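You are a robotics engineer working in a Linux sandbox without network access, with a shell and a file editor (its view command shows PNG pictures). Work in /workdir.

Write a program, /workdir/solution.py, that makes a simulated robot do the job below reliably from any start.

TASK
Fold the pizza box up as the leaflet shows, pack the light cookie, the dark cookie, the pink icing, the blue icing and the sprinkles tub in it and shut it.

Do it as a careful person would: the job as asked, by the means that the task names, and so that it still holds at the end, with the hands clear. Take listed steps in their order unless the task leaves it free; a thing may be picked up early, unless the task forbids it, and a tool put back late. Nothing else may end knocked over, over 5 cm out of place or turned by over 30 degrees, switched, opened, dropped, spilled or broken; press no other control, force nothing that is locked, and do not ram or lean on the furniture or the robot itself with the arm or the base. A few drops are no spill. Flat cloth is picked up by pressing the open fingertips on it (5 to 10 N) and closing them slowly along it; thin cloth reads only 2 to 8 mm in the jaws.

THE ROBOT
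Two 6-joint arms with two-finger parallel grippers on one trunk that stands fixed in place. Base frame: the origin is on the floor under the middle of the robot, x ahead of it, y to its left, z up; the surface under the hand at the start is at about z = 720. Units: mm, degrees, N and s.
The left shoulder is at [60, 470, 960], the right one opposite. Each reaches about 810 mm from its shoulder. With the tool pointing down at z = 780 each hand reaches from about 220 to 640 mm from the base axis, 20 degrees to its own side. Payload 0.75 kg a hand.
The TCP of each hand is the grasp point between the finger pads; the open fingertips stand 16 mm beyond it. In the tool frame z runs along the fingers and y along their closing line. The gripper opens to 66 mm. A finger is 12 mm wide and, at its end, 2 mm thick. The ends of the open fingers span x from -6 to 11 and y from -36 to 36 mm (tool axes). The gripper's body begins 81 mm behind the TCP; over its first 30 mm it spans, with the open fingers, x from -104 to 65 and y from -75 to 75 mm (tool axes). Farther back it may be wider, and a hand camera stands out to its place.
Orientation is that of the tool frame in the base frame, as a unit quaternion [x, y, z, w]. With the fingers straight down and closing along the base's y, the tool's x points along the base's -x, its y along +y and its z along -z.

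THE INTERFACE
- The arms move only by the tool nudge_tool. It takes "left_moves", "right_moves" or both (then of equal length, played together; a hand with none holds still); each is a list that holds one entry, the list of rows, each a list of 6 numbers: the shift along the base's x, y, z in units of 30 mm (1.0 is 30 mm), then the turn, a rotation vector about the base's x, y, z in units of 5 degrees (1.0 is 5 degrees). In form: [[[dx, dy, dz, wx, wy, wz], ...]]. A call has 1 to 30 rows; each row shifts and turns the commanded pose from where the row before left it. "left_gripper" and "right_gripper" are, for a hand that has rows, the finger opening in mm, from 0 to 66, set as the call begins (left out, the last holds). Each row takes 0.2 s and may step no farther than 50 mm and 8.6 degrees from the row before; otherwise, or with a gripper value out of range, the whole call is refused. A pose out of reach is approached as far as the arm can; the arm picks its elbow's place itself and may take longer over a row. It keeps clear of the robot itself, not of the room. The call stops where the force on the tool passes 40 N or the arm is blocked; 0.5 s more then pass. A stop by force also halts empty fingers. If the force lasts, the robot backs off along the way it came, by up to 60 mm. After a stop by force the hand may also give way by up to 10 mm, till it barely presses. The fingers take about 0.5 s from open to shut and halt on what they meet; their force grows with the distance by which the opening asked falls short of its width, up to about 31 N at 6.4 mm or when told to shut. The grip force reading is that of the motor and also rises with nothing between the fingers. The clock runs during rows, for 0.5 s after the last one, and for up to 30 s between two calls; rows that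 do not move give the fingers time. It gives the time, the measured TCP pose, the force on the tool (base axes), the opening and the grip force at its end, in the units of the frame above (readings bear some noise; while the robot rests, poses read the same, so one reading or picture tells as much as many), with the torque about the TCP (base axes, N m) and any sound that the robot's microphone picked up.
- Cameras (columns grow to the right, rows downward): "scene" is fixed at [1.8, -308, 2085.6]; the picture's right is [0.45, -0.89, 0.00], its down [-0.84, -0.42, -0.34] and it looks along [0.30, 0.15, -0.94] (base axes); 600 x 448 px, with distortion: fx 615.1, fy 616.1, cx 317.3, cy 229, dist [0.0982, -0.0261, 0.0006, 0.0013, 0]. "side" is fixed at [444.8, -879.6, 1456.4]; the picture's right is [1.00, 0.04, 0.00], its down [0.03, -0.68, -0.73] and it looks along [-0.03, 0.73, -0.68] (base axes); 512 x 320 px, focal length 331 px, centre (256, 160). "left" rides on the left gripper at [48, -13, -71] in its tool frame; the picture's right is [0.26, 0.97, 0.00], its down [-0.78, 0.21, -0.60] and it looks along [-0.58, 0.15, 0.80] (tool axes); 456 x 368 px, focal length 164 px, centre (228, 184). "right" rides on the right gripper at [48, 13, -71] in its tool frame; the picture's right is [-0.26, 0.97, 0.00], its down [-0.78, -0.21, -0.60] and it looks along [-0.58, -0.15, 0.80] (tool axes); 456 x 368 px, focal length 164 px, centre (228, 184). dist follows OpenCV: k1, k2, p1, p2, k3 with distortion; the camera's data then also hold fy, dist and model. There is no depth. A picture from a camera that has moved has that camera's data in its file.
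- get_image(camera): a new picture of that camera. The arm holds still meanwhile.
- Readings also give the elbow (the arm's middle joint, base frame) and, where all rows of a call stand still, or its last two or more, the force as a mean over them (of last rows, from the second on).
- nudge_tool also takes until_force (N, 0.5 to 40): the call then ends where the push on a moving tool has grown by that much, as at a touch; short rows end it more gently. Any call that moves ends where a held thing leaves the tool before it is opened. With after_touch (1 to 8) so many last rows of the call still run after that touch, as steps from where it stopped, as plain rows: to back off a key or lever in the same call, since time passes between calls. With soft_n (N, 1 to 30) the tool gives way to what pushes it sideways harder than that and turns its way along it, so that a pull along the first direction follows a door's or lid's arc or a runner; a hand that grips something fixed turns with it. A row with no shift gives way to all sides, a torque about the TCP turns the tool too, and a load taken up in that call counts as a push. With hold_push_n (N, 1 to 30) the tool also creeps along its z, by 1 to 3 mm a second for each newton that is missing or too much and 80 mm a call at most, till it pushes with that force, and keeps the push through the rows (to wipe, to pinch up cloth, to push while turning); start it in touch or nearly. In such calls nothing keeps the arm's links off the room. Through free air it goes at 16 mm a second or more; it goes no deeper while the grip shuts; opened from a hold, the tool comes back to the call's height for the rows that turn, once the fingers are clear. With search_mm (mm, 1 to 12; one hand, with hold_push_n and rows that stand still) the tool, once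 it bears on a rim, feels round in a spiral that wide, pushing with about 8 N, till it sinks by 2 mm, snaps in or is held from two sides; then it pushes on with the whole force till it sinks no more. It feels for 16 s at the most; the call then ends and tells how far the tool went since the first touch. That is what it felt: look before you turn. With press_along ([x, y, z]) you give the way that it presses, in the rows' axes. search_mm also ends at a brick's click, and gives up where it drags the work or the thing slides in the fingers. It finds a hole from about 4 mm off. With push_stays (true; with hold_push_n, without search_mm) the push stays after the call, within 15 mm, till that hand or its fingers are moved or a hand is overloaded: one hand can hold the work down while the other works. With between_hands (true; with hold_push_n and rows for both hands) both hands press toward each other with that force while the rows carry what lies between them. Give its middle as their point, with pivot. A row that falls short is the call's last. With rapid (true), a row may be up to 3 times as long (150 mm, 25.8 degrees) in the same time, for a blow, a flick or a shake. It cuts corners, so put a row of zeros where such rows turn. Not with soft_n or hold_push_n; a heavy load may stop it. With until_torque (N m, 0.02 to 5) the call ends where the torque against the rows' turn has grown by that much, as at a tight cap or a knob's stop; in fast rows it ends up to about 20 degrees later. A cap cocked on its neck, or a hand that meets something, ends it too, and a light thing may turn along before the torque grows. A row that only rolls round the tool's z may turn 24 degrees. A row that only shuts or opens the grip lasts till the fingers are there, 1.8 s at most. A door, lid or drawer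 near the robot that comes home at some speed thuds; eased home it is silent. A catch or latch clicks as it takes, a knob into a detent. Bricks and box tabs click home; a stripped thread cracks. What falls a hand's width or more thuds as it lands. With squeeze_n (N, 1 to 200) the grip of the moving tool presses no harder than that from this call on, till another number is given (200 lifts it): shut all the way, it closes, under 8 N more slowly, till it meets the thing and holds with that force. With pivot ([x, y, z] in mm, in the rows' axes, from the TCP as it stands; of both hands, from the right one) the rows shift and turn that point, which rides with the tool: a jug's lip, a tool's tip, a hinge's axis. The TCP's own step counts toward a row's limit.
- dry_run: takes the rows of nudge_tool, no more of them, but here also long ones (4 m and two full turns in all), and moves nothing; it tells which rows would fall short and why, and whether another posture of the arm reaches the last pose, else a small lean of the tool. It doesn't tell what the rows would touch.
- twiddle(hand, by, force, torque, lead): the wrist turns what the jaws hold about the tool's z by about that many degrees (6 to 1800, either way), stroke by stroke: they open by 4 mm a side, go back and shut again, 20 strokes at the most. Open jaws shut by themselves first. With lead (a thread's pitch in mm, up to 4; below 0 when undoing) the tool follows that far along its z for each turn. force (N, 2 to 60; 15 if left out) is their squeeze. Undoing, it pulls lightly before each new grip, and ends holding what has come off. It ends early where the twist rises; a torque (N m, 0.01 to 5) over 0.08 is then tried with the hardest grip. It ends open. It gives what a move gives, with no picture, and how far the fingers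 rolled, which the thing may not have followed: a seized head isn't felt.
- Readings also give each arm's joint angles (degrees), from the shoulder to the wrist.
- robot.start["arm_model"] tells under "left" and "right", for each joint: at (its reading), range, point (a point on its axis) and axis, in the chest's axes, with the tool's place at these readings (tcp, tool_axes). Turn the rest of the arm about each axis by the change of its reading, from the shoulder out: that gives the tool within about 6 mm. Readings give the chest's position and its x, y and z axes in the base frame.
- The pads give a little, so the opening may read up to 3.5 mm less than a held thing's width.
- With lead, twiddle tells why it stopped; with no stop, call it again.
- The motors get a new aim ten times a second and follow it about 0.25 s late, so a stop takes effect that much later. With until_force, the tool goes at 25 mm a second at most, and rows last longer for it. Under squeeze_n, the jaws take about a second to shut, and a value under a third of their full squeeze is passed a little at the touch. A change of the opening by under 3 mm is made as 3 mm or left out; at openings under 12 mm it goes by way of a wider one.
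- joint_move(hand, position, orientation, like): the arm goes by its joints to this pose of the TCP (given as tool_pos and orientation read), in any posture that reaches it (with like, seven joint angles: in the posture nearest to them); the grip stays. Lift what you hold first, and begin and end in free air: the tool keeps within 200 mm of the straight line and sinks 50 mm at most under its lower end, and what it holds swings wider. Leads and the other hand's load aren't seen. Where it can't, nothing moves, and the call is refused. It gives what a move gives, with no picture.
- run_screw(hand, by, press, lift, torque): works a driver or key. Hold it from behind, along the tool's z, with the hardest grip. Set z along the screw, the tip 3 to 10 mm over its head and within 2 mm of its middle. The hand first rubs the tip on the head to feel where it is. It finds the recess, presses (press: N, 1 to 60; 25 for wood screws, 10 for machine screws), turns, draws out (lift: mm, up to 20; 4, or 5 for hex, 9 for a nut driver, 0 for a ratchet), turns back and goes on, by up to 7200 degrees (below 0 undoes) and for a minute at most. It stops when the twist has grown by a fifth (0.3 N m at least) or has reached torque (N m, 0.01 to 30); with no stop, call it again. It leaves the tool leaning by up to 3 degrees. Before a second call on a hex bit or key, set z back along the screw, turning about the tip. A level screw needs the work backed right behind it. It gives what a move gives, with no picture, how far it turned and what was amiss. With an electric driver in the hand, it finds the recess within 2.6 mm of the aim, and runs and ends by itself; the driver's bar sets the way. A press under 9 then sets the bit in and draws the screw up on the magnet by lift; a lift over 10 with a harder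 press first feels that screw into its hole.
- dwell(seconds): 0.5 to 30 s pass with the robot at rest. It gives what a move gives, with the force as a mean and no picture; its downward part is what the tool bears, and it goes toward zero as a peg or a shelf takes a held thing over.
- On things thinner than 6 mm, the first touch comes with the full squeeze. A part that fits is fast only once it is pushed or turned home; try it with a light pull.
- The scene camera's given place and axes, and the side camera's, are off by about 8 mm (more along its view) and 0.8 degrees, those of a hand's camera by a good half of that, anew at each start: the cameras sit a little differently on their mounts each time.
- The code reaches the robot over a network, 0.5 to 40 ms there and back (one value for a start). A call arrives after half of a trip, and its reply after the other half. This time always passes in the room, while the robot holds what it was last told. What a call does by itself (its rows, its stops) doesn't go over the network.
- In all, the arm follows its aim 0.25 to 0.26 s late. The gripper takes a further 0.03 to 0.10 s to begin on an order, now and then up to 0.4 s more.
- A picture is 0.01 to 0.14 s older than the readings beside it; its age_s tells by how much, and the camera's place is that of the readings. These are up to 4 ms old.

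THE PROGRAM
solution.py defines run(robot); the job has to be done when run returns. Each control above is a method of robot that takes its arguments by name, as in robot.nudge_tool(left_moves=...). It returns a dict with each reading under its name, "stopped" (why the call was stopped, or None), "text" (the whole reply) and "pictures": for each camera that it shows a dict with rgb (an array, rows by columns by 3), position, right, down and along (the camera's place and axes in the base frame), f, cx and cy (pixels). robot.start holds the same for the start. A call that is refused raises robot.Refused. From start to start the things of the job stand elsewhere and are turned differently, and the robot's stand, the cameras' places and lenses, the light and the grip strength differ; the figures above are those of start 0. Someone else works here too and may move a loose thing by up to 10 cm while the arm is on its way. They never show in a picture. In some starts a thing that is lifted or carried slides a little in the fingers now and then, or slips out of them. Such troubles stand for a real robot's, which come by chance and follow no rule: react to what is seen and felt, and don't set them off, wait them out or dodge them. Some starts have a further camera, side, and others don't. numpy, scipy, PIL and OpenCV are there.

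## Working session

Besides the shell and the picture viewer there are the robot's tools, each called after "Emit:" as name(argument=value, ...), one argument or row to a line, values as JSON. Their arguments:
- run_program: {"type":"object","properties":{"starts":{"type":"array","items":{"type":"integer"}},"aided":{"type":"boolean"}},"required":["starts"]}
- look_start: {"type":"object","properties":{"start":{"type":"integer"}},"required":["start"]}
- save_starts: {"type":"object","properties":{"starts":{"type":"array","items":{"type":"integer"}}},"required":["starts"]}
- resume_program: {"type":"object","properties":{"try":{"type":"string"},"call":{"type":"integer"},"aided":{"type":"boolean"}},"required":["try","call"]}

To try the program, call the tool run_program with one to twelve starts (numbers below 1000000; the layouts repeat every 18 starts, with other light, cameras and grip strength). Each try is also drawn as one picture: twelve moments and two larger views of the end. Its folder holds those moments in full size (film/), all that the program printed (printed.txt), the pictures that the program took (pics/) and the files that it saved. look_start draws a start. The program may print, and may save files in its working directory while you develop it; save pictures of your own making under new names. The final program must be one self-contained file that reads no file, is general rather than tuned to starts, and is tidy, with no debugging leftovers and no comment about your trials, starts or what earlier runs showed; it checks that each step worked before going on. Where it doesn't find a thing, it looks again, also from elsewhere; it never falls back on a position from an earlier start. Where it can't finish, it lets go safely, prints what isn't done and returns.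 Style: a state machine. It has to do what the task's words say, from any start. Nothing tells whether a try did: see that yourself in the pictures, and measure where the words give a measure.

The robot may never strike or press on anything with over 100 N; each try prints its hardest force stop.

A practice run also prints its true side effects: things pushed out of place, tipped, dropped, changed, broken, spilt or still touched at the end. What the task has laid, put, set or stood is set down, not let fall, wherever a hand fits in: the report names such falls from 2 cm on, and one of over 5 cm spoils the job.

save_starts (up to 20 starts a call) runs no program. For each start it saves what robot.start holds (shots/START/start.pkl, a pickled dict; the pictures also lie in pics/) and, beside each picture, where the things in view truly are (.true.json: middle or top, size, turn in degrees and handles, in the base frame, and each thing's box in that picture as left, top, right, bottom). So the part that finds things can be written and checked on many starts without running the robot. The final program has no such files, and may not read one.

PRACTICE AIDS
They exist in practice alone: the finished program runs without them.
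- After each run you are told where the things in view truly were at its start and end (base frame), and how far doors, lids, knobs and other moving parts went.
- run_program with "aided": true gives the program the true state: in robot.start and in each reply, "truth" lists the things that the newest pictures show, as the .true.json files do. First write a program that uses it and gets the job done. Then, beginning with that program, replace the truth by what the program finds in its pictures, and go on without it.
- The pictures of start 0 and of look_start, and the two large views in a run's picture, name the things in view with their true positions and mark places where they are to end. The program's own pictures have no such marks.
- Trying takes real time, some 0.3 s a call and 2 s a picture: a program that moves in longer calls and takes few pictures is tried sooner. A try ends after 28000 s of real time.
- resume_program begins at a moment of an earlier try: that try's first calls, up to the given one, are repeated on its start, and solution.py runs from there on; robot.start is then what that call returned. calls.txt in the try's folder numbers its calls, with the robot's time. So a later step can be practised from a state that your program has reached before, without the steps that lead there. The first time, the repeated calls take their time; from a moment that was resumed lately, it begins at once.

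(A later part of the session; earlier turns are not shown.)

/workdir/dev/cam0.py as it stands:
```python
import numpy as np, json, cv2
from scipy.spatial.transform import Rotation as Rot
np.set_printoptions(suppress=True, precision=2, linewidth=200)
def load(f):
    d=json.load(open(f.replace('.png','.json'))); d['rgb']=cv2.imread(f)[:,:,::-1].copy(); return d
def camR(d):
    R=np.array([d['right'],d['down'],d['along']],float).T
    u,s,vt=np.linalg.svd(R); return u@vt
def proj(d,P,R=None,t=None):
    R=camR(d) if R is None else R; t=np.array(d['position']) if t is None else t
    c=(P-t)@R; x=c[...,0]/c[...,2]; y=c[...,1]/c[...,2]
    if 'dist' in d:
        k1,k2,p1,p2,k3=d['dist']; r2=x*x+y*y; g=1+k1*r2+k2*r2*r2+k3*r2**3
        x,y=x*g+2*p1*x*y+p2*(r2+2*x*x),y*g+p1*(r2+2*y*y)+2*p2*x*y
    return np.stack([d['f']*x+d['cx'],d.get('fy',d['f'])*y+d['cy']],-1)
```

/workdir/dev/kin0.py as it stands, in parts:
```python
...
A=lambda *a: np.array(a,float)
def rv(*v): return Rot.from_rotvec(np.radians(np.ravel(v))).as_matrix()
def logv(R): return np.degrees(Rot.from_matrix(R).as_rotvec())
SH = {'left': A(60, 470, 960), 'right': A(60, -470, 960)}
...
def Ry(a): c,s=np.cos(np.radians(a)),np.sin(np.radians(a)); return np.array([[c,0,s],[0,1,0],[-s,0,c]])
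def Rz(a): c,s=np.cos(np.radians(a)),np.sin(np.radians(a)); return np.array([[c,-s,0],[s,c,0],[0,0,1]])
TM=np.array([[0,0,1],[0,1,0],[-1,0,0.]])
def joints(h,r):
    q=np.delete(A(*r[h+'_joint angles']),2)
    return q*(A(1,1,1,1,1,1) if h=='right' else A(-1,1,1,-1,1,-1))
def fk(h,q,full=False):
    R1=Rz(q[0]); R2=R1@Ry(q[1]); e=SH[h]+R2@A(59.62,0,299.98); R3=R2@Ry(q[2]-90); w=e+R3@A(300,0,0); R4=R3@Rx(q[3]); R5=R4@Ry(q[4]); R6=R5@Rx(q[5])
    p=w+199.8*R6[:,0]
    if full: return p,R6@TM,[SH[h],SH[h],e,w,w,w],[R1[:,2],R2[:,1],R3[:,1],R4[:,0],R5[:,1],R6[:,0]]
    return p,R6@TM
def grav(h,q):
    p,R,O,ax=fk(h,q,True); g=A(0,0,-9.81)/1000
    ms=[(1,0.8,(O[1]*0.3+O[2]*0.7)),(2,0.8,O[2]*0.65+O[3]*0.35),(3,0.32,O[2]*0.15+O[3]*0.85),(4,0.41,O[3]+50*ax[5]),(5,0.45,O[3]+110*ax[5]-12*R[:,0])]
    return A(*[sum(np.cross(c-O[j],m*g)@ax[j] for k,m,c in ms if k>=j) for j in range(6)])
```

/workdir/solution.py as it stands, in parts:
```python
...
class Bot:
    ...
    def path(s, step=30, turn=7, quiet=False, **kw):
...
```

View /workdir/tmp/a.png

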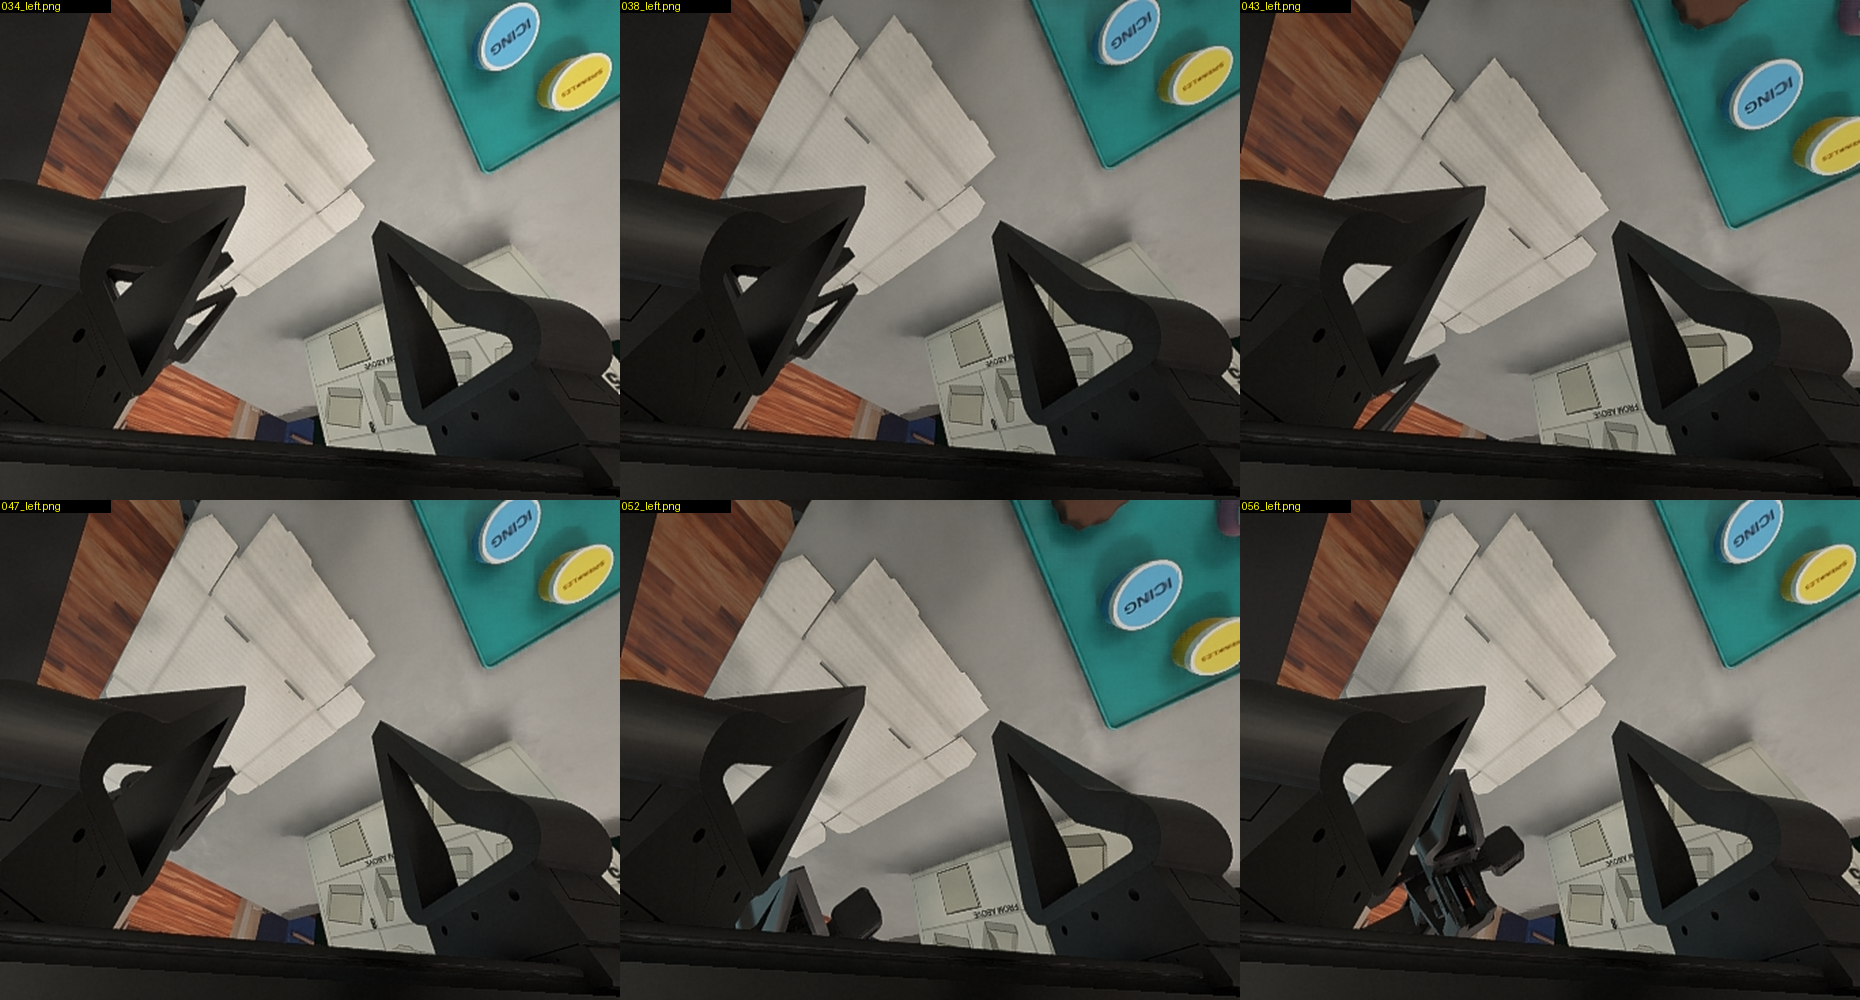

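```bash
cd /workdir; cat > dev/base2.py <<'E'
import pickle
np.set_printoptions(suppress=True, precision=1, linewidth=220)
DOWN = np.diag([-1., 1., -1.])
TIP = 16.
def ik(h, p, R, near=None):
    w = p - 199.8 * R[:, 2] - SH[h]
    q1 = np.degrees(np.arctan2(w[1], w[0])); r = np.hypot(w[0], w[1]); d = np.hypot(r, w[2])
    a, b = 305.85, 300.
    if d > a + b: return None
    el = np.arctan2(w[2], r) + np.arccos((a * a + d * d - b * b) / (2 * a * d))
    q2 = 90 - np.degrees(el) - 11.24
    pitch = -np.degrees(np.arctan2(w[2] - a * np.sin(el), r - a * np.cos(el)))
    M = (Rz(q1) @ Ry(pitch)).T @ R @ TM.T
    q4, q5, q6 = np.degrees([np.arctan2(M[1, 0], -M[2, 0]), np.arccos(np.clip(M[0, 0], -1, 1)), np.arctan2(M[0, 1], M[0, 2])])
    return A(q1, q2, pitch + 90 - q2, q4, q5, q6)
E
cat dev/kin0.py dev/base2.py > solution.py; cat >> solution.py <<'E'
def run(robot):
    rng = np.random.default_rng(2)
    cmd = {}
    for h, p in (('left', A(350, 300, 950)), ('right', A(350, -300, 950))):
        r = robot.joint_move(hand=h, position=list(p), orientation=[0, 1, 0, 0]); cmd[h] = ik(h, p, DOWN)
        print(r['text'][:100], r['stopped'], cmd[h], joints(h, r))
    rec = []
    def go(tg):
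        n = 1
        while True:
            rows = {}
            for h in tg:
                P = [fk(h, cmd[h] + (tg[h] - cmd[h]) * k / n) for k in range(n + 1)]
                rows[h] = np.array([np.r_[(b[0] - a[0]) / 30, logv(b[1] @ a[1].T) / 5] for a, b in zip(P, P[1:])])
            if all(np.linalg.norm(v[:, :3], axis=1).max() < 1.3 and np.linalg.norm(v[:, 3:], axis=1).max() < 1.5 for v in rows.values()): break
            n += 1
        r = robot.nudge_tool(**{h + '_moves': [rows[h].tolist()] for h in tg})
        if r['stopped'] or 'short' in r['text']: print(r['text'])
        rec.append((dict(cmd), dict(tg), n, r)); cmd.update(tg)
    for k in range(30):
        base = {}
        for h, s in (('left', 1), ('right', -1)):
            while True:
                q = ik(h, A(rng.uniform(300, 520), s * rng.uniform(170, 400), rng.uniform(880 if s > 0 else 820, 950)), rv(rng.normal(size=3) * [20, 20, 0]) @ Rz(rng.uniform(-80, 80)) @ DOWN)
                if q is not None and q[1] < 60 and q[2] > 25 and 25 < q[4] < 110 and abs(q[3]) < 70 and abs(q[5]) < 120: break
            base[h] = q
        go(base)
        for j in range(3): go({h: base[h] + rng.choice([-1, 1], 6) * rng.uniform(0, 1, 6) * A(2, 2.5, 2.5, 3, 3, 3) for h in base})
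    pickle.dump(rec, open('log.pkl', 'wb'))
E
cat > tmp/j.py <<'E'
import sys,glob; sys.path.insert(0,'dev')
exec(open('dev/kin0.py').read()+open('dev/base2.py').read())
from scipy.optimize import least_squares
np.set_printoptions(precision=2)
for f in glob.glob('runs/006_*/log.pkl'):
  rec=pickle.load(open(f,'rb'))
  for h in ['right','left']:
    C=np.array([r[1][h] for r in rec]); Q=np.array([ik(h,A(*r[3][h+'_tool_pos']),Rot.from_quat(r[3][h+'_orientation']).as_matrix()) for r in rec]); G=np.array([grav(h,q) for q in Q])
    X=[]
    for j in range(6):
        def res(x):
            c=C[1:,j]+x[0]+x[1]*G[1:,j]; d=x[2]+x[3]*abs(G[1:,j])
            return np.clip(Q[:-1,j],c-d,c+d)-Q[1:,j]
        s=least_squares(lambda x:np.r_[res(x),x[1]*0.1,x[3]*0.1],[0,0,0.5,0]); X.append(np.r_[s.x,s.fun.std(),G[:,j].mean()])
    print(f,h); print(np.array(X).T)
E
```

```text
(no output)
```

Emit:
run_program(
  starts=[13,1],
)

```text
start 13: the program ran to its end; ended at 171 s after 122 calls; force stops 0; side effects: none; picture: runs/006_start13/film.png
truly, at the start (base frame, mm): pizza box middle [358.0, -161.0, 721.0], turned -180.0 degrees; light cookie middle [331.0, 256.0, 732.0], turned -92.0 degrees; pizza box inside top [358.0, -163.0, 723.0], turned -180.0 degrees; dark cookie middle [341.0, 179.0, 732.0], turned -72.0 degrees; pink icing middle [418.0, 253.0, 735.0], turned -92.0 degrees; blue icing middle [426.0, 176.0, 735.0], turned -92.0 degrees; sprinkles tub middle [500.0, 212.0, 735.0], turned -92.0 degrees; pizza box right front ear middle [242.0, -39.0, 721.0], turned to -0.0 degrees (shut 90.0, open 0.0); pizza box front wall middle [358.0, -40.0, 721.0], turned to -0.0 degrees (shut 90.0, open 0.0); pizza box wall top middle [358.0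, -13.0, 721.0], turned to -0.0 degrees (shut 90.0, open 0.0); pizza box inner wall middle [358.0, 14.0, 721.0], turned to 0.0 degrees (shut 90.0, open 0.0); pizza box right side middle [243.0, -162.0, 721.0], turned to 0.0 degrees (shut 90.0, open 0.0); teal party tray middle [412.0, 215.0, 725.0], turned -92.0 degrees; pizza box left front ear middle [473.0, -38.0, 721.0], turned to -0.0 degrees (shut 90.0, open 0.0); pizza box left side middle [474.0, -161.0, 721.0], turned to 0.0 degrees (shut 90.0, open 0.0); pizza box right back ear middle [243.0, -282.0, 721.0], turned to 0.0 degrees (shut 90.0, open 0.0)
truly, at the end (base frame, mm): pizza box middle [358.0, -161.0, 721.0], turned -180.0 degrees; light cookie middle [331.0, 256.0, 732.0], turned -92.0 degrees; pizza box inside top [358.0, -163.0, 723.0], turned -180.0 degrees; dark cookie middle [341.0, 179.0, 732.0], turned -72.0 degrees; pink icing middle [418.0, 253.0, 735.0], turned -92.0 degrees; blue icing middle [426.0, 176.0, 735.0], turned -92.0 degrees; sprinkles tub middle [500.0, 212.0, 735.0], turned -92.0 degrees; pizza box back wall middle [359.0, -282.0, 721.0], turned to -0.0 degrees (shut 90.0, open 0.0); pizza box lid middle [359.0, -397.0, 721.0], turned to 0.0 degrees (shut 90.0, open 0.0); pizza box right back ear middle [243.0, -282.0, 721.0], turned to 0.0 degrees (shut 90.0, open 0.0); pizza box left back ear middle [474.0, -281.0, 721.0], turned to 0.0 degrees (shut 90.0, open 0.0); pizza box right lid wing middle [254.0, -401.0, 721.0], turned to 0.0 degrees (shut 90.0, open 0.0); pizza box left lid wing middle [465.0, -400.0, 721.0], turned to 0.0 degrees (shut 90.0, open 0.0); teal party tray middle [412.0, 215.0, 725.0], turned -92.0 degrees; pizza box lid flap middle [360.0, -508.0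, 721.0], turned to 0.0 degrees (shut 90.0, open 0.0); pizza box right side middle [243.0, -162.0, 721.0], turned to 0.0 degrees (shut 90.0, open 0.0)
truly, parts that move: pizza box right front ear turns from 90 (shut) to 0 (open) degrees: -0 at the start, -0 to -0 on the way, -0 at the end; pizza box front wall turns from 90 (shut) to 0 (open) degrees: -0 at the start, -0 to -0 on the way, -0 at the end; pizza box wall top turns from 90 (shut) to 0 (open) degrees: -0 at the start, -0 to -0 on the way, -0 at the end; pizza box inner wall turns from 90 (shut) to 0 (open) degrees: 0 at the start, 0 to 0 on the way, 0 at the end; pizza box right side turns from 90 (shut) to 0 (open) degrees: 0 at the start, 0 to 0 on the way, 0 at the end; pizza box left front ear turns from 90 (shut) to 0 (open) degrees: -0 at the start, -0 to -0 on the way, -0 at the end; pizza box left side turns from 90 (shut) to 0 (open) degrees: 0 at the start, 0 to 0 on the way, 0 at the end; pizza box right back ear turns from 90 (shut) to 0 (open) degrees: 0 at the start, 0 to 0 on the way, 0 at the end
clock: 1.2
left_tool_pos: [349.1, 299.0, 940.2]
left_orientation: [0.001, 1.0, 0.008, -0.015]
left_f None [-30.4  -0.4 112.1   0.   68.4 -30.4] [-30.6   1.4 111.9  -0.1  68.6 -30.4]
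clock: 3.0
left_tool_pos: [348.9, 299.6, 939.9]
left_orientation: [0.001, 1.0, 0.007, -0.014]
left_f None [ 30.4  -0.4 112.1   0.   68.4  30.4] [ 30.6   1.4 111.8   0.   68.6  30.8]

start 1: the program ran to its end; ended at 168 s after 122 calls; force stops 0; side effects: none; picture: runs/006_start1/film.png
truly, at the start (base frame, mm): pizza box middle [375.0, -152.0, 721.0], turned 146.0 degrees; light cookie middle [334.0, 212.0, 732.0], turned -92.0 degrees; pizza box inside top [374.0, -153.0, 723.0], turned 146.0 degrees; dark cookie middle [344.0, 136.0, 732.0], turned -72.0 degrees; pink icing middle [421.0, 209.0, 735.0], turned -92.0 degrees; blue icing middle [429.0, 133.0, 735.0], turned -92.0 degrees; sprinkles tub middle [503.0, 168.0, 735.0], turned -92.0 degrees; teal party tray middle [415.0, 171.0, 725.0], turned -92.0 degrees; pizza box right side middle [280.0, -86.0, 721.0], turned to 0.0 degrees (shut 90.0, open 0.0); pizza box right front ear middle [349.0, 15.0, 721.0], turned to 0.0 degrees (shut 90.0, open 0.0); pizza box right back ear middle [212.0, -186.0, 721.0], turned to 0.0 degrees (shut 90.0, open 0.0); pizza box front wall middle [444.0, -52.0, 721.0], turned to -0.0 degrees (shut 90.0, open 0.0); pizza box wall top middle [459.0, -29.0, 721.0], turned to -0.0 degrees (shut 90.0, open 0.0); pizza box back wall middle [307.0, -251.0, 721.0], turned to -0.0 degrees (shut 90.0, open 0.0); pizza box inner wall middle [474.0, -7.0, 721.0], turned to -0.0 degrees (shut 90.0, open 0.0); pizza box left side middle [471.0, -217.0, 721.0], turned to -0.0 degrees (shut 90.0, open 0.0)
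truly, at the end (base frame, mm): pizza box middle [375.0, -152.0, 721.0], turned 146.0 degrees; light cookie middle [334.0, 212.0, 732.0], turned -92.0 degrees; pizza box inside top [374.0, -153.0, 723.0], turned 146.0 degrees; dark cookie middle [344.0, 136.0, 732.0], turned -72.0 degrees; pink icing middle [421.0, 209.0, 735.0], turned -92.0 degrees; blue icing middle [429.0, 133.0, 735.0], turned -92.0 degrees; sprinkles tub middle [503.0, 168.0, 735.0], turned -92.0 degrees; pizza box left back ear middle [403.0, -316.0, 721.0], turned to 0.0 degrees (shut 90.0, open 0.0); pizza box back wall middle [307.0, -251.0, 721.0], turned to -0.0 degrees (shut 90.0, open 0.0); pizza box left lid wing middle [328.0, -409.0, 721.0], turned to 0.0 degrees (shut 90.0, open 0.0); pizza box lid middle [242.0, -347.0, 721.0], turned to -0.0 degrees (shut 90.0, open 0.0); pizza box left side middle [471.0, -217.0, 721.0], turned to -0.0 degrees (shut 90.0, open 0.0); teal party tray middle [415.0, 171.0, 725.0], turned -92.0 degrees; pizza box right back ear middle [212.0, -186.0, 721.0], turned to 0.0 degrees (shut 90.0, open 0.0); pizza box right lid wing middle [153.0, -290.0, 721.0], turned to 0.0 degrees (shut 90.0, open 0.0); pizza box lid flap middle [180.0, -438.0, 721.0], turned to 0.0 degrees (shut 90.0, open 0.0)
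truly, parts that move: pizza box right side turns from 90 (shut) to 0 (open) degrees: 0 at the start, 0 to 0 on the way, 0 at the end; pizza box right front ear turns from 90 (shut) to 0 (open) degrees: 0 at the start, 0 to 0 on the way, 0 at the end; pizza box right back ear turns from 90 (shut) to 0 (open) degrees: 0 at the start, 0 to 0 on the way, 0 at the end; pizza box front wall turns from 90 (shut) to 0 (open) degrees: -0 at the start, -0 to -0 on the way, -0 at the end; pizza box wall top turns from 90 (shut) to 0 (open) degrees: -0 at the start, -0 to -0 on the way, -0 at the end; pizza box back wall turns from 90 (shut) to 0 (open) degrees: -0 at the start, -0 to -0 on the way, -0 at the end; pizza box inner wall turns from 90 (shut) to 0 (open) degrees: -0 at the start, -0 to -0 on the way, -0 at the end; pizza box left side turns from 90 (shut) to 0 (open) degrees: -0 at the start, -0 to -0 on the way, -0 at the end
clock: 1.4
left_tool_pos: [351.0, 300.4, 939.6]
left_orientation: [0.002, 1.0, 0.008, -0.013]
left_f None [-30.4  -0.4 112.1   0.   68.4 -30.4] [-30.2   1.5 111.9  -0.   68.4 -30. ]
clock: 3.1
left_tool_pos: [349.9, 300.9, 939.6]
left_orientation: [0.002, 1.0, 0.008, -0.013]
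left_f None [ 30.4  -0.4 112.1   0.   68.4  30.4] [ 30.7   1.5 111.8  -0.1  68.7  30.7]
```

```bash
cd /workdir; python3 tmp/j.py
```

```text
runs/006_start1/log.pkl right
[[-0.02  0.07  0.66 -0.04 -0.02 -0.1 ]
 [-0.    0.14 -0.06  0.4   0.49  0.4 ]
 [ 0.18  0.41  0.83  0.21  0.31  0.23]
 [ 0.    0.09 -0.09  0.23  0.02 -0.61]
 [ 0.17  0.17  0.26  0.21  0.23  0.29]
 [ 0.    7.45  3.45 -0.03 -0.1   0.  ]]
runs/006_start1/log.pkl left
[[-0.11  0.31 -0.5   0.05  0.02 -0.07]
 [-0.    0.12  0.21  0.77  0.27  4.23]
 [ 0.19  0.59  0.24  0.23  0.26  0.26]
 [ 0.    0.08  0.1   0.03  0.15  0.67]
 [ 0.2   0.17  0.22  0.18  0.24  0.28]
 [ 0.    6.8   3.53  0.03 -0.12 -0.  ]]
runs/006_start13/log.pkl right
[[-0.01  0.04 -0.57 -0.01 -0.02 -0.09]
 [ 0.    0.14  0.3   0.43  0.37  2.73]
 [ 0.14  0.46  0.5   0.16  0.36  0.21]
 [ 0.    0.08  0.01  0.37 -0.04 -0.68]
 [ 0.13  0.15  0.24  0.17  0.22  0.22]
 [ 0.    7.45  3.45 -0.03 -0.1   0.  ]]
runs/006_start13/log.pkl left
[[-0.05  0.29 -0.16  0.09  0.05 -0.02]
 [ 0.    0.12  0.12  0.69  0.5   3.11]
 [ 0.18  0.51  0.64  0.22  0.29  0.31]
 [ 0.    0.08 -0.04  0.23  0.21 -3.34]
 [ 0.16  0.13  0.21  0.19  0.22  0.26]
 [ 0.    6.8   3.54  0.03 -0.12 -0.  ]]
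```

```bash
cd /workdir; cat > tmp/top.py <<'E'
import sys; sys.path.insert(0,'dev')
from cam0 import *
o=[]
s=0.33
for i in range(18):
    d=load(f'shots/{i}/pics/000_scene.png')
    X,Y=np.meshgrid(np.arange(900,50,-1/s),np.arange(600,-800,-1/s),indexing='ij')
    uv=proj(d,np.stack([X,Y,720+0*X],-1)).astype(np.float32)-0.5
    im=cv2.remap(d['rgb'],uv[...,0],uv[...,1],cv2.INTER_LINEAR)
    px=lambda x,y:(int((600-y)*s),int((900-x)*s))
    for y in (470,-470):
        cv2.circle(im,px(60,y),int(594*s),(0,255,0),1); cv2.circle(im,px(60,y),int(714*s),(255,255,0),1)
    for x in range(200,900,200):
        for y in range(-600,600,200): cv2.drawMarker(im,px(x,y),(255,0,0),cv2.MARKER_CROSS,5)
    cv2.putText(im,str(i),(3,20),0,0.7,(255,255,0),2); o.append(im)
o+= [o[0]*0]*2
cv2.imwrite('tmp/a.png',np.vstack([np.hstack(o[k:k+4]) for k in range(0,20,4)])[:,:,::-1])
E
python3 tmp/top.py
```

```text
(no output)
```

View /workdir/tmp/a.png

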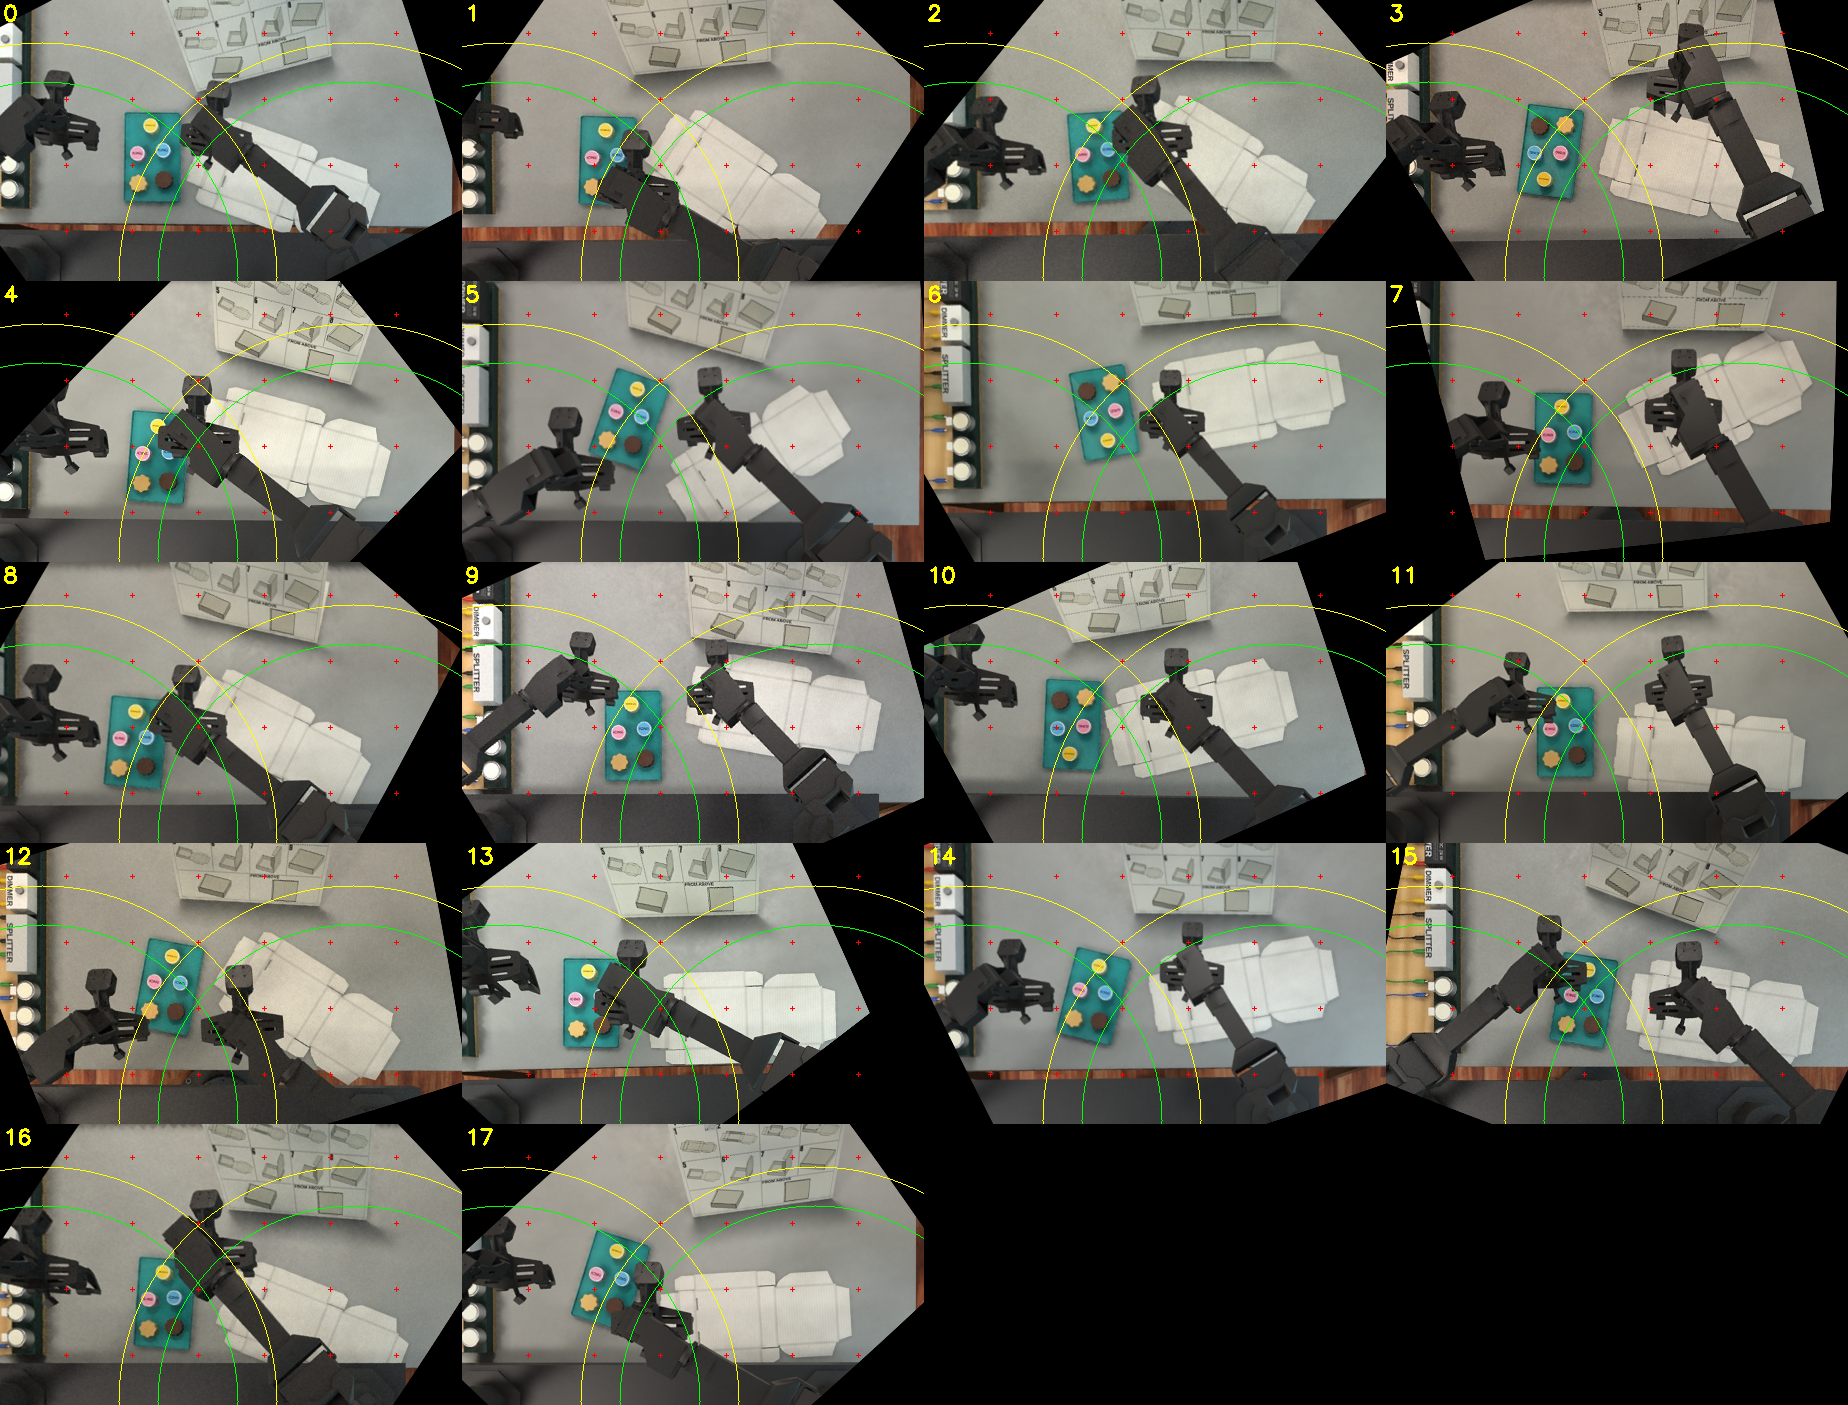

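```bash
cd /workdir; cat > tmp/z.py <<'E'
import cv2,numpy as np,pickle
L=pickle.load(open('runs/005_start13/log.pkl','rb'))
o=[]
for k in (0,6):
    l,r=L[k]; im=r['pictures']['right']['rgb'][110:368,90:400,::-1].astype(np.float32)
    im=(255*(im/255)**0.5).astype(np.uint8)
    im=cv2.resize(im,None,fx=3,fy=3,interpolation=cv2.INTER_CUBIC)
    for x in range(100,400,20): cv2.putText(im,str(x),((x-90)*3-10,12),0,0.35,(0,0,255)); cv2.line(im,((x-90)*3,14),((x-90)*3,22),(0,0,255))
    for y in range(120,368,20): cv2.putText(im,str(y),(0,(y-110)*3+3),0,0.35,(0,0,255)); cv2.line(im,(22,(y-110)*3),(30,(y-110)*3),(0,0,255))
    o.append(im); print(l['right_finger_gap'])
cv2.imwrite('tmp/a.png',np.hstack(o))
print([(l['right_finger_gap'],l['left_finger_gap']) for l,r in L[:10:2]])
E
python3 tmp/z.py
```

```text
66.0
19.9
[(66.0, 66.0), (49.9, 49.9), (35.0, 35.0), (19.9, 19.9), (65.8, 65.8)]
```

View /workdir/tmp/a.png

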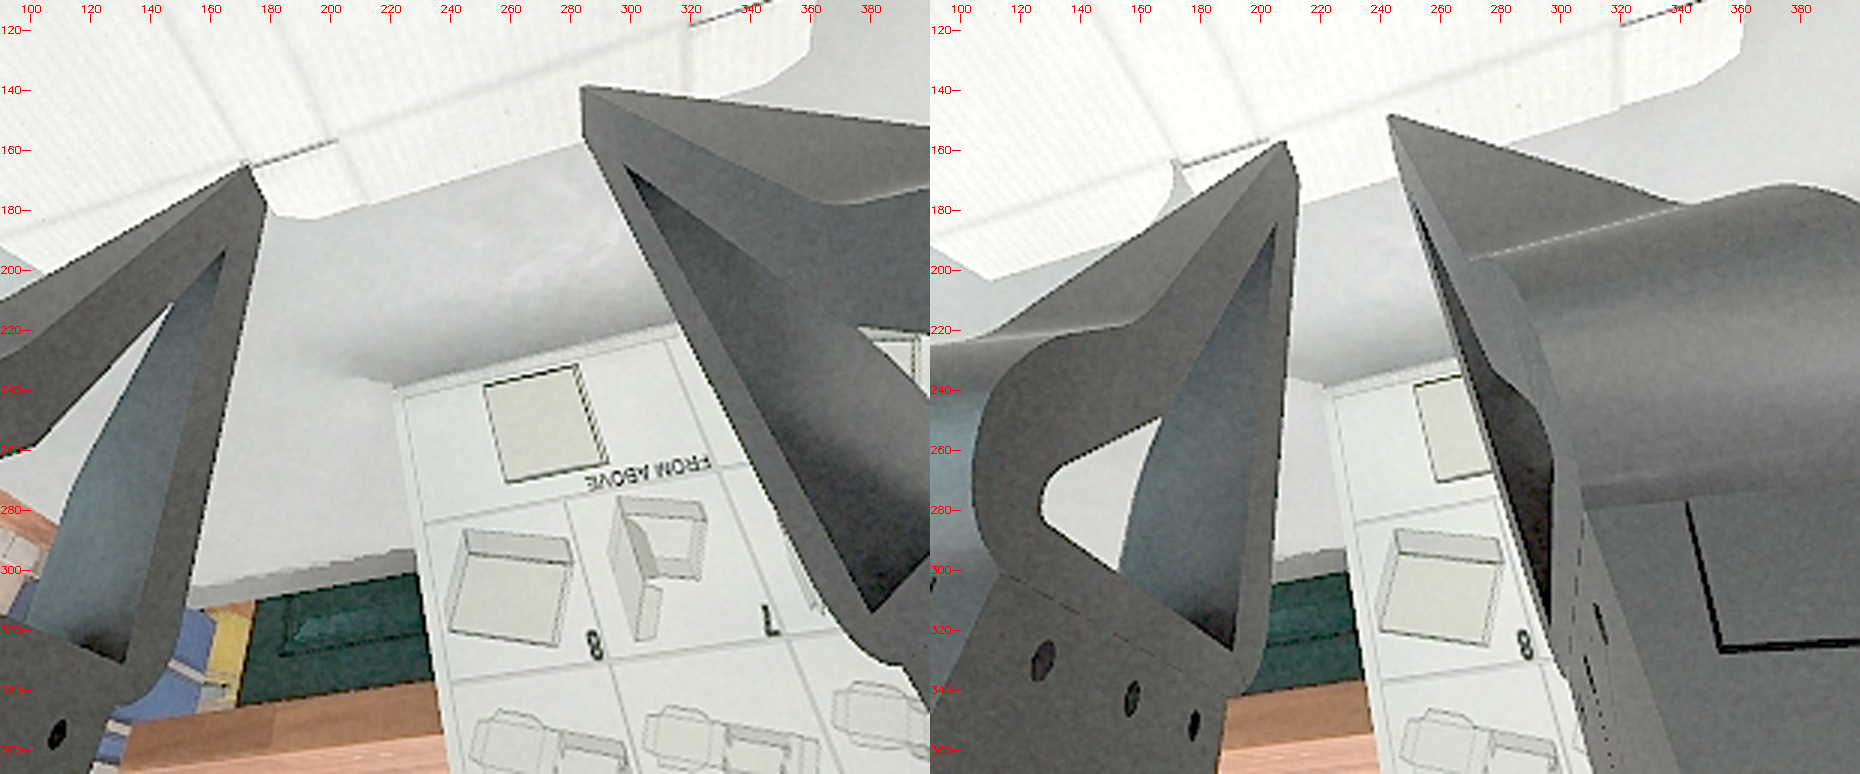

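```bash
cd /workdir; cat > tmp/z.py <<'E'
import sys; sys.path.insert(0,'dev')
from kin0 import *
np.set_printoptions(precision=1,suppress=True)
Rc=np.array([[-0.257,-0.777,-0.575],[0.966,-0.206,-0.153],[0,-0.595,0.804]]); u,s,v=np.linalg.svd(Rc); Rc=rv(0.58,-0.35,0)@u@v
t=A(48.3,13.2,-71.1)+A(0.5,1.75,1.3)
def ray(u,v): d=Rc@A((u-228)/164.5,(v-184)/164.5,1); return d/np.linalg.norm(d)
def tri(obs):
    M=np.zeros((3,3)); b=np.zeros(3)
    for (u,v),g,sg in obs:
        d=ray(u,v)*A(1,sg,1); o=t*A(1,sg,1)-A(0,g/2,0); Pm=np.eye(3)-np.outer(d,d); M+=Pm; b+=Pm@o
    return np.linalg.solve(M,b)
print('near corner',tri([((172,164.5),66,-1),((283.5,138.5),66,1),((208,156.8),20,-1),((243,148),20,1)]))
print('far corner',tri([((179,178),66,-1),((284,156),66,1),((213.3,171),20,-1),((245.5,163),20,1)]))
print('hole apex',tri([((164.5,193),66,-1),((298,164),66,1),((204.8,184),20,-1)]))
print('hole base far',tri([((131,331),66,-1),((380.5,314),66,1),((190.7,327),20,-1)]))
print('knee inner',tri([((363,177),66,1),((270,197),20,1),((159,218),20,-1)]))
print('knee outer',tri([((343,178),20,1),((110,222),20,-1)]))
def onplane(u,v,g,sg,y=0):
    d=ray(u,v); s=(sg*(g/2+y)-t[1])/d[1]; return t+s*d
for p in [(150,322),(140,340),(160,270)]: print(onplane(*p,66,-1))
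for p in [(104,270),(113,300),(120,226),(159,218),(180,190)]: print(onplane(*p,20,-1))
E
python3 tmp/z.py
```

```text
near corner [ 5.3  2.  23.5]
far corner [-4.9  1.5 22. ]
hole apex [-0.6  3.5  2.7]
hole base far [-22.    9.4 -53.5]
knee inner [ 15.6   8.4 -34.2]
knee outer [ 13.6  30.1 -29.9]
[-18.6 -33.  -52.1]
[-16.1 -33.  -57.4]
[-14.5 -33.  -35.2]
[ 29.  -10.  -57.8]
[ 24.7 -10.  -60.4]
[ 30.9 -10.  -51. ]
[ 22.9 -10.  -42.3]
[ 19.3 -10.  -26.9]
```

```bash
cd /workdir; cat > tmp/j2.py <<'E'
import sys,glob; sys.path.insert(0,'dev')
exec(open('dev/kin0.py').read()+open('dev/base2.py').read())
np.set_printoptions(precision=2)
for f in glob.glob('runs/006_*/log.pkl'):
  rec=pickle.load(open(f,'rb'))
  for h in ['right','left']:
    E=[];T=[];G=[];S=[]
    for r in rec:
        q=ik(h,A(*r[3][h+'_tool_pos']),Rot.from_quat(r[3][h+'_orientation']).as_matrix()); p,R,O,ax=fk(h,q,True)
        F=A(*r[3][h+'_ft_force']); M=A(*r[3][h+'_moment'])
        T.append([(np.cross(p-o,F)/1000+M)@a for o,a in zip(O,ax)]); E.append(q-r[1][h]); G.append(grav(h,q)); S.append(np.tanh(r[1][h]-r[0][h]))
    E,T,G,S=map(np.array,(E,T,G,S)); X=[]
    for j in range(6):
        M=np.c_[E[:,j],G[:,j],np.ones(len(E)),S[:,j]]; x=np.linalg.lstsq(M,T[:,j],rcond=None)[0]; X.append(np.r_[x,(M@x-T[:,j]).std(),T[:,j].std()])
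    print(f,h);print(np.array(X).T)
E
python3 tmp/j2.py
```

```text
runs/006_start1/log.pkl right
[[-0.13  0.47  1.05 -0.28 -0.28 -0.01]
 [ 0.    0.15  0.04  0.25 -0.35 -0.  ]
 [-0.02 -1.01 -0.23  0.01  0.04  0.  ]
 [-0.31 -0.15 -3.56 -0.17 -0.12 -0.02]
 [ 0.75  1.58  1.75  0.42  2.43  0.04]
 [ 0.79  1.7   3.99  0.43  2.43  0.04]]
runs/006_start1/log.pkl left
[[ 0.43  0.93  1.61  0.29 -1.37 -0.01]
 [ 0.   -0.01  0.05  0.41  0.83 -0.16]
 [-0.09 -0.24 -0.33  0.05  0.04  0.  ]
 [-0.05  0.27 -2.95  0.03 -0.39 -0.04]
 [ 0.84  1.48  1.54  0.54  2.18  0.04]
 [ 0.85  1.64  3.73  0.57  2.2   0.05]]
runs/006_start13/log.pkl right
[[ 0.42  0.39  1.52 -0.19 -0.6   0.  ]
 [ 0.    0.13 -0.39  0.21 -0.12 -0.01]
 [-0.03 -0.83  0.92 -0.01 -0.01  0.  ]
 [-0.16 -0.2  -3.14 -0.11 -0.25 -0.03]
 [ 0.76  1.56  1.54  0.41  2.32  0.04]
 [ 0.78  1.66  3.83  0.41  2.33  0.04]]
runs/006_start13/log.pkl left
[[ 0.03  1.19  1.01  0.38  0.17 -0.04]
 [-0.   -0.04  0.28  0.12  0.35 -0.07]
 [-0.09 -0.35 -1.12  0.04 -0.06  0.  ]
 [-0.1   0.48 -3.27  0.05  0.05 -0.04]
 [ 0.78  1.4   1.28  0.51  2.04  0.05]
 [ 0.78  1.59  3.48  0.52  2.05  0.05]]
```

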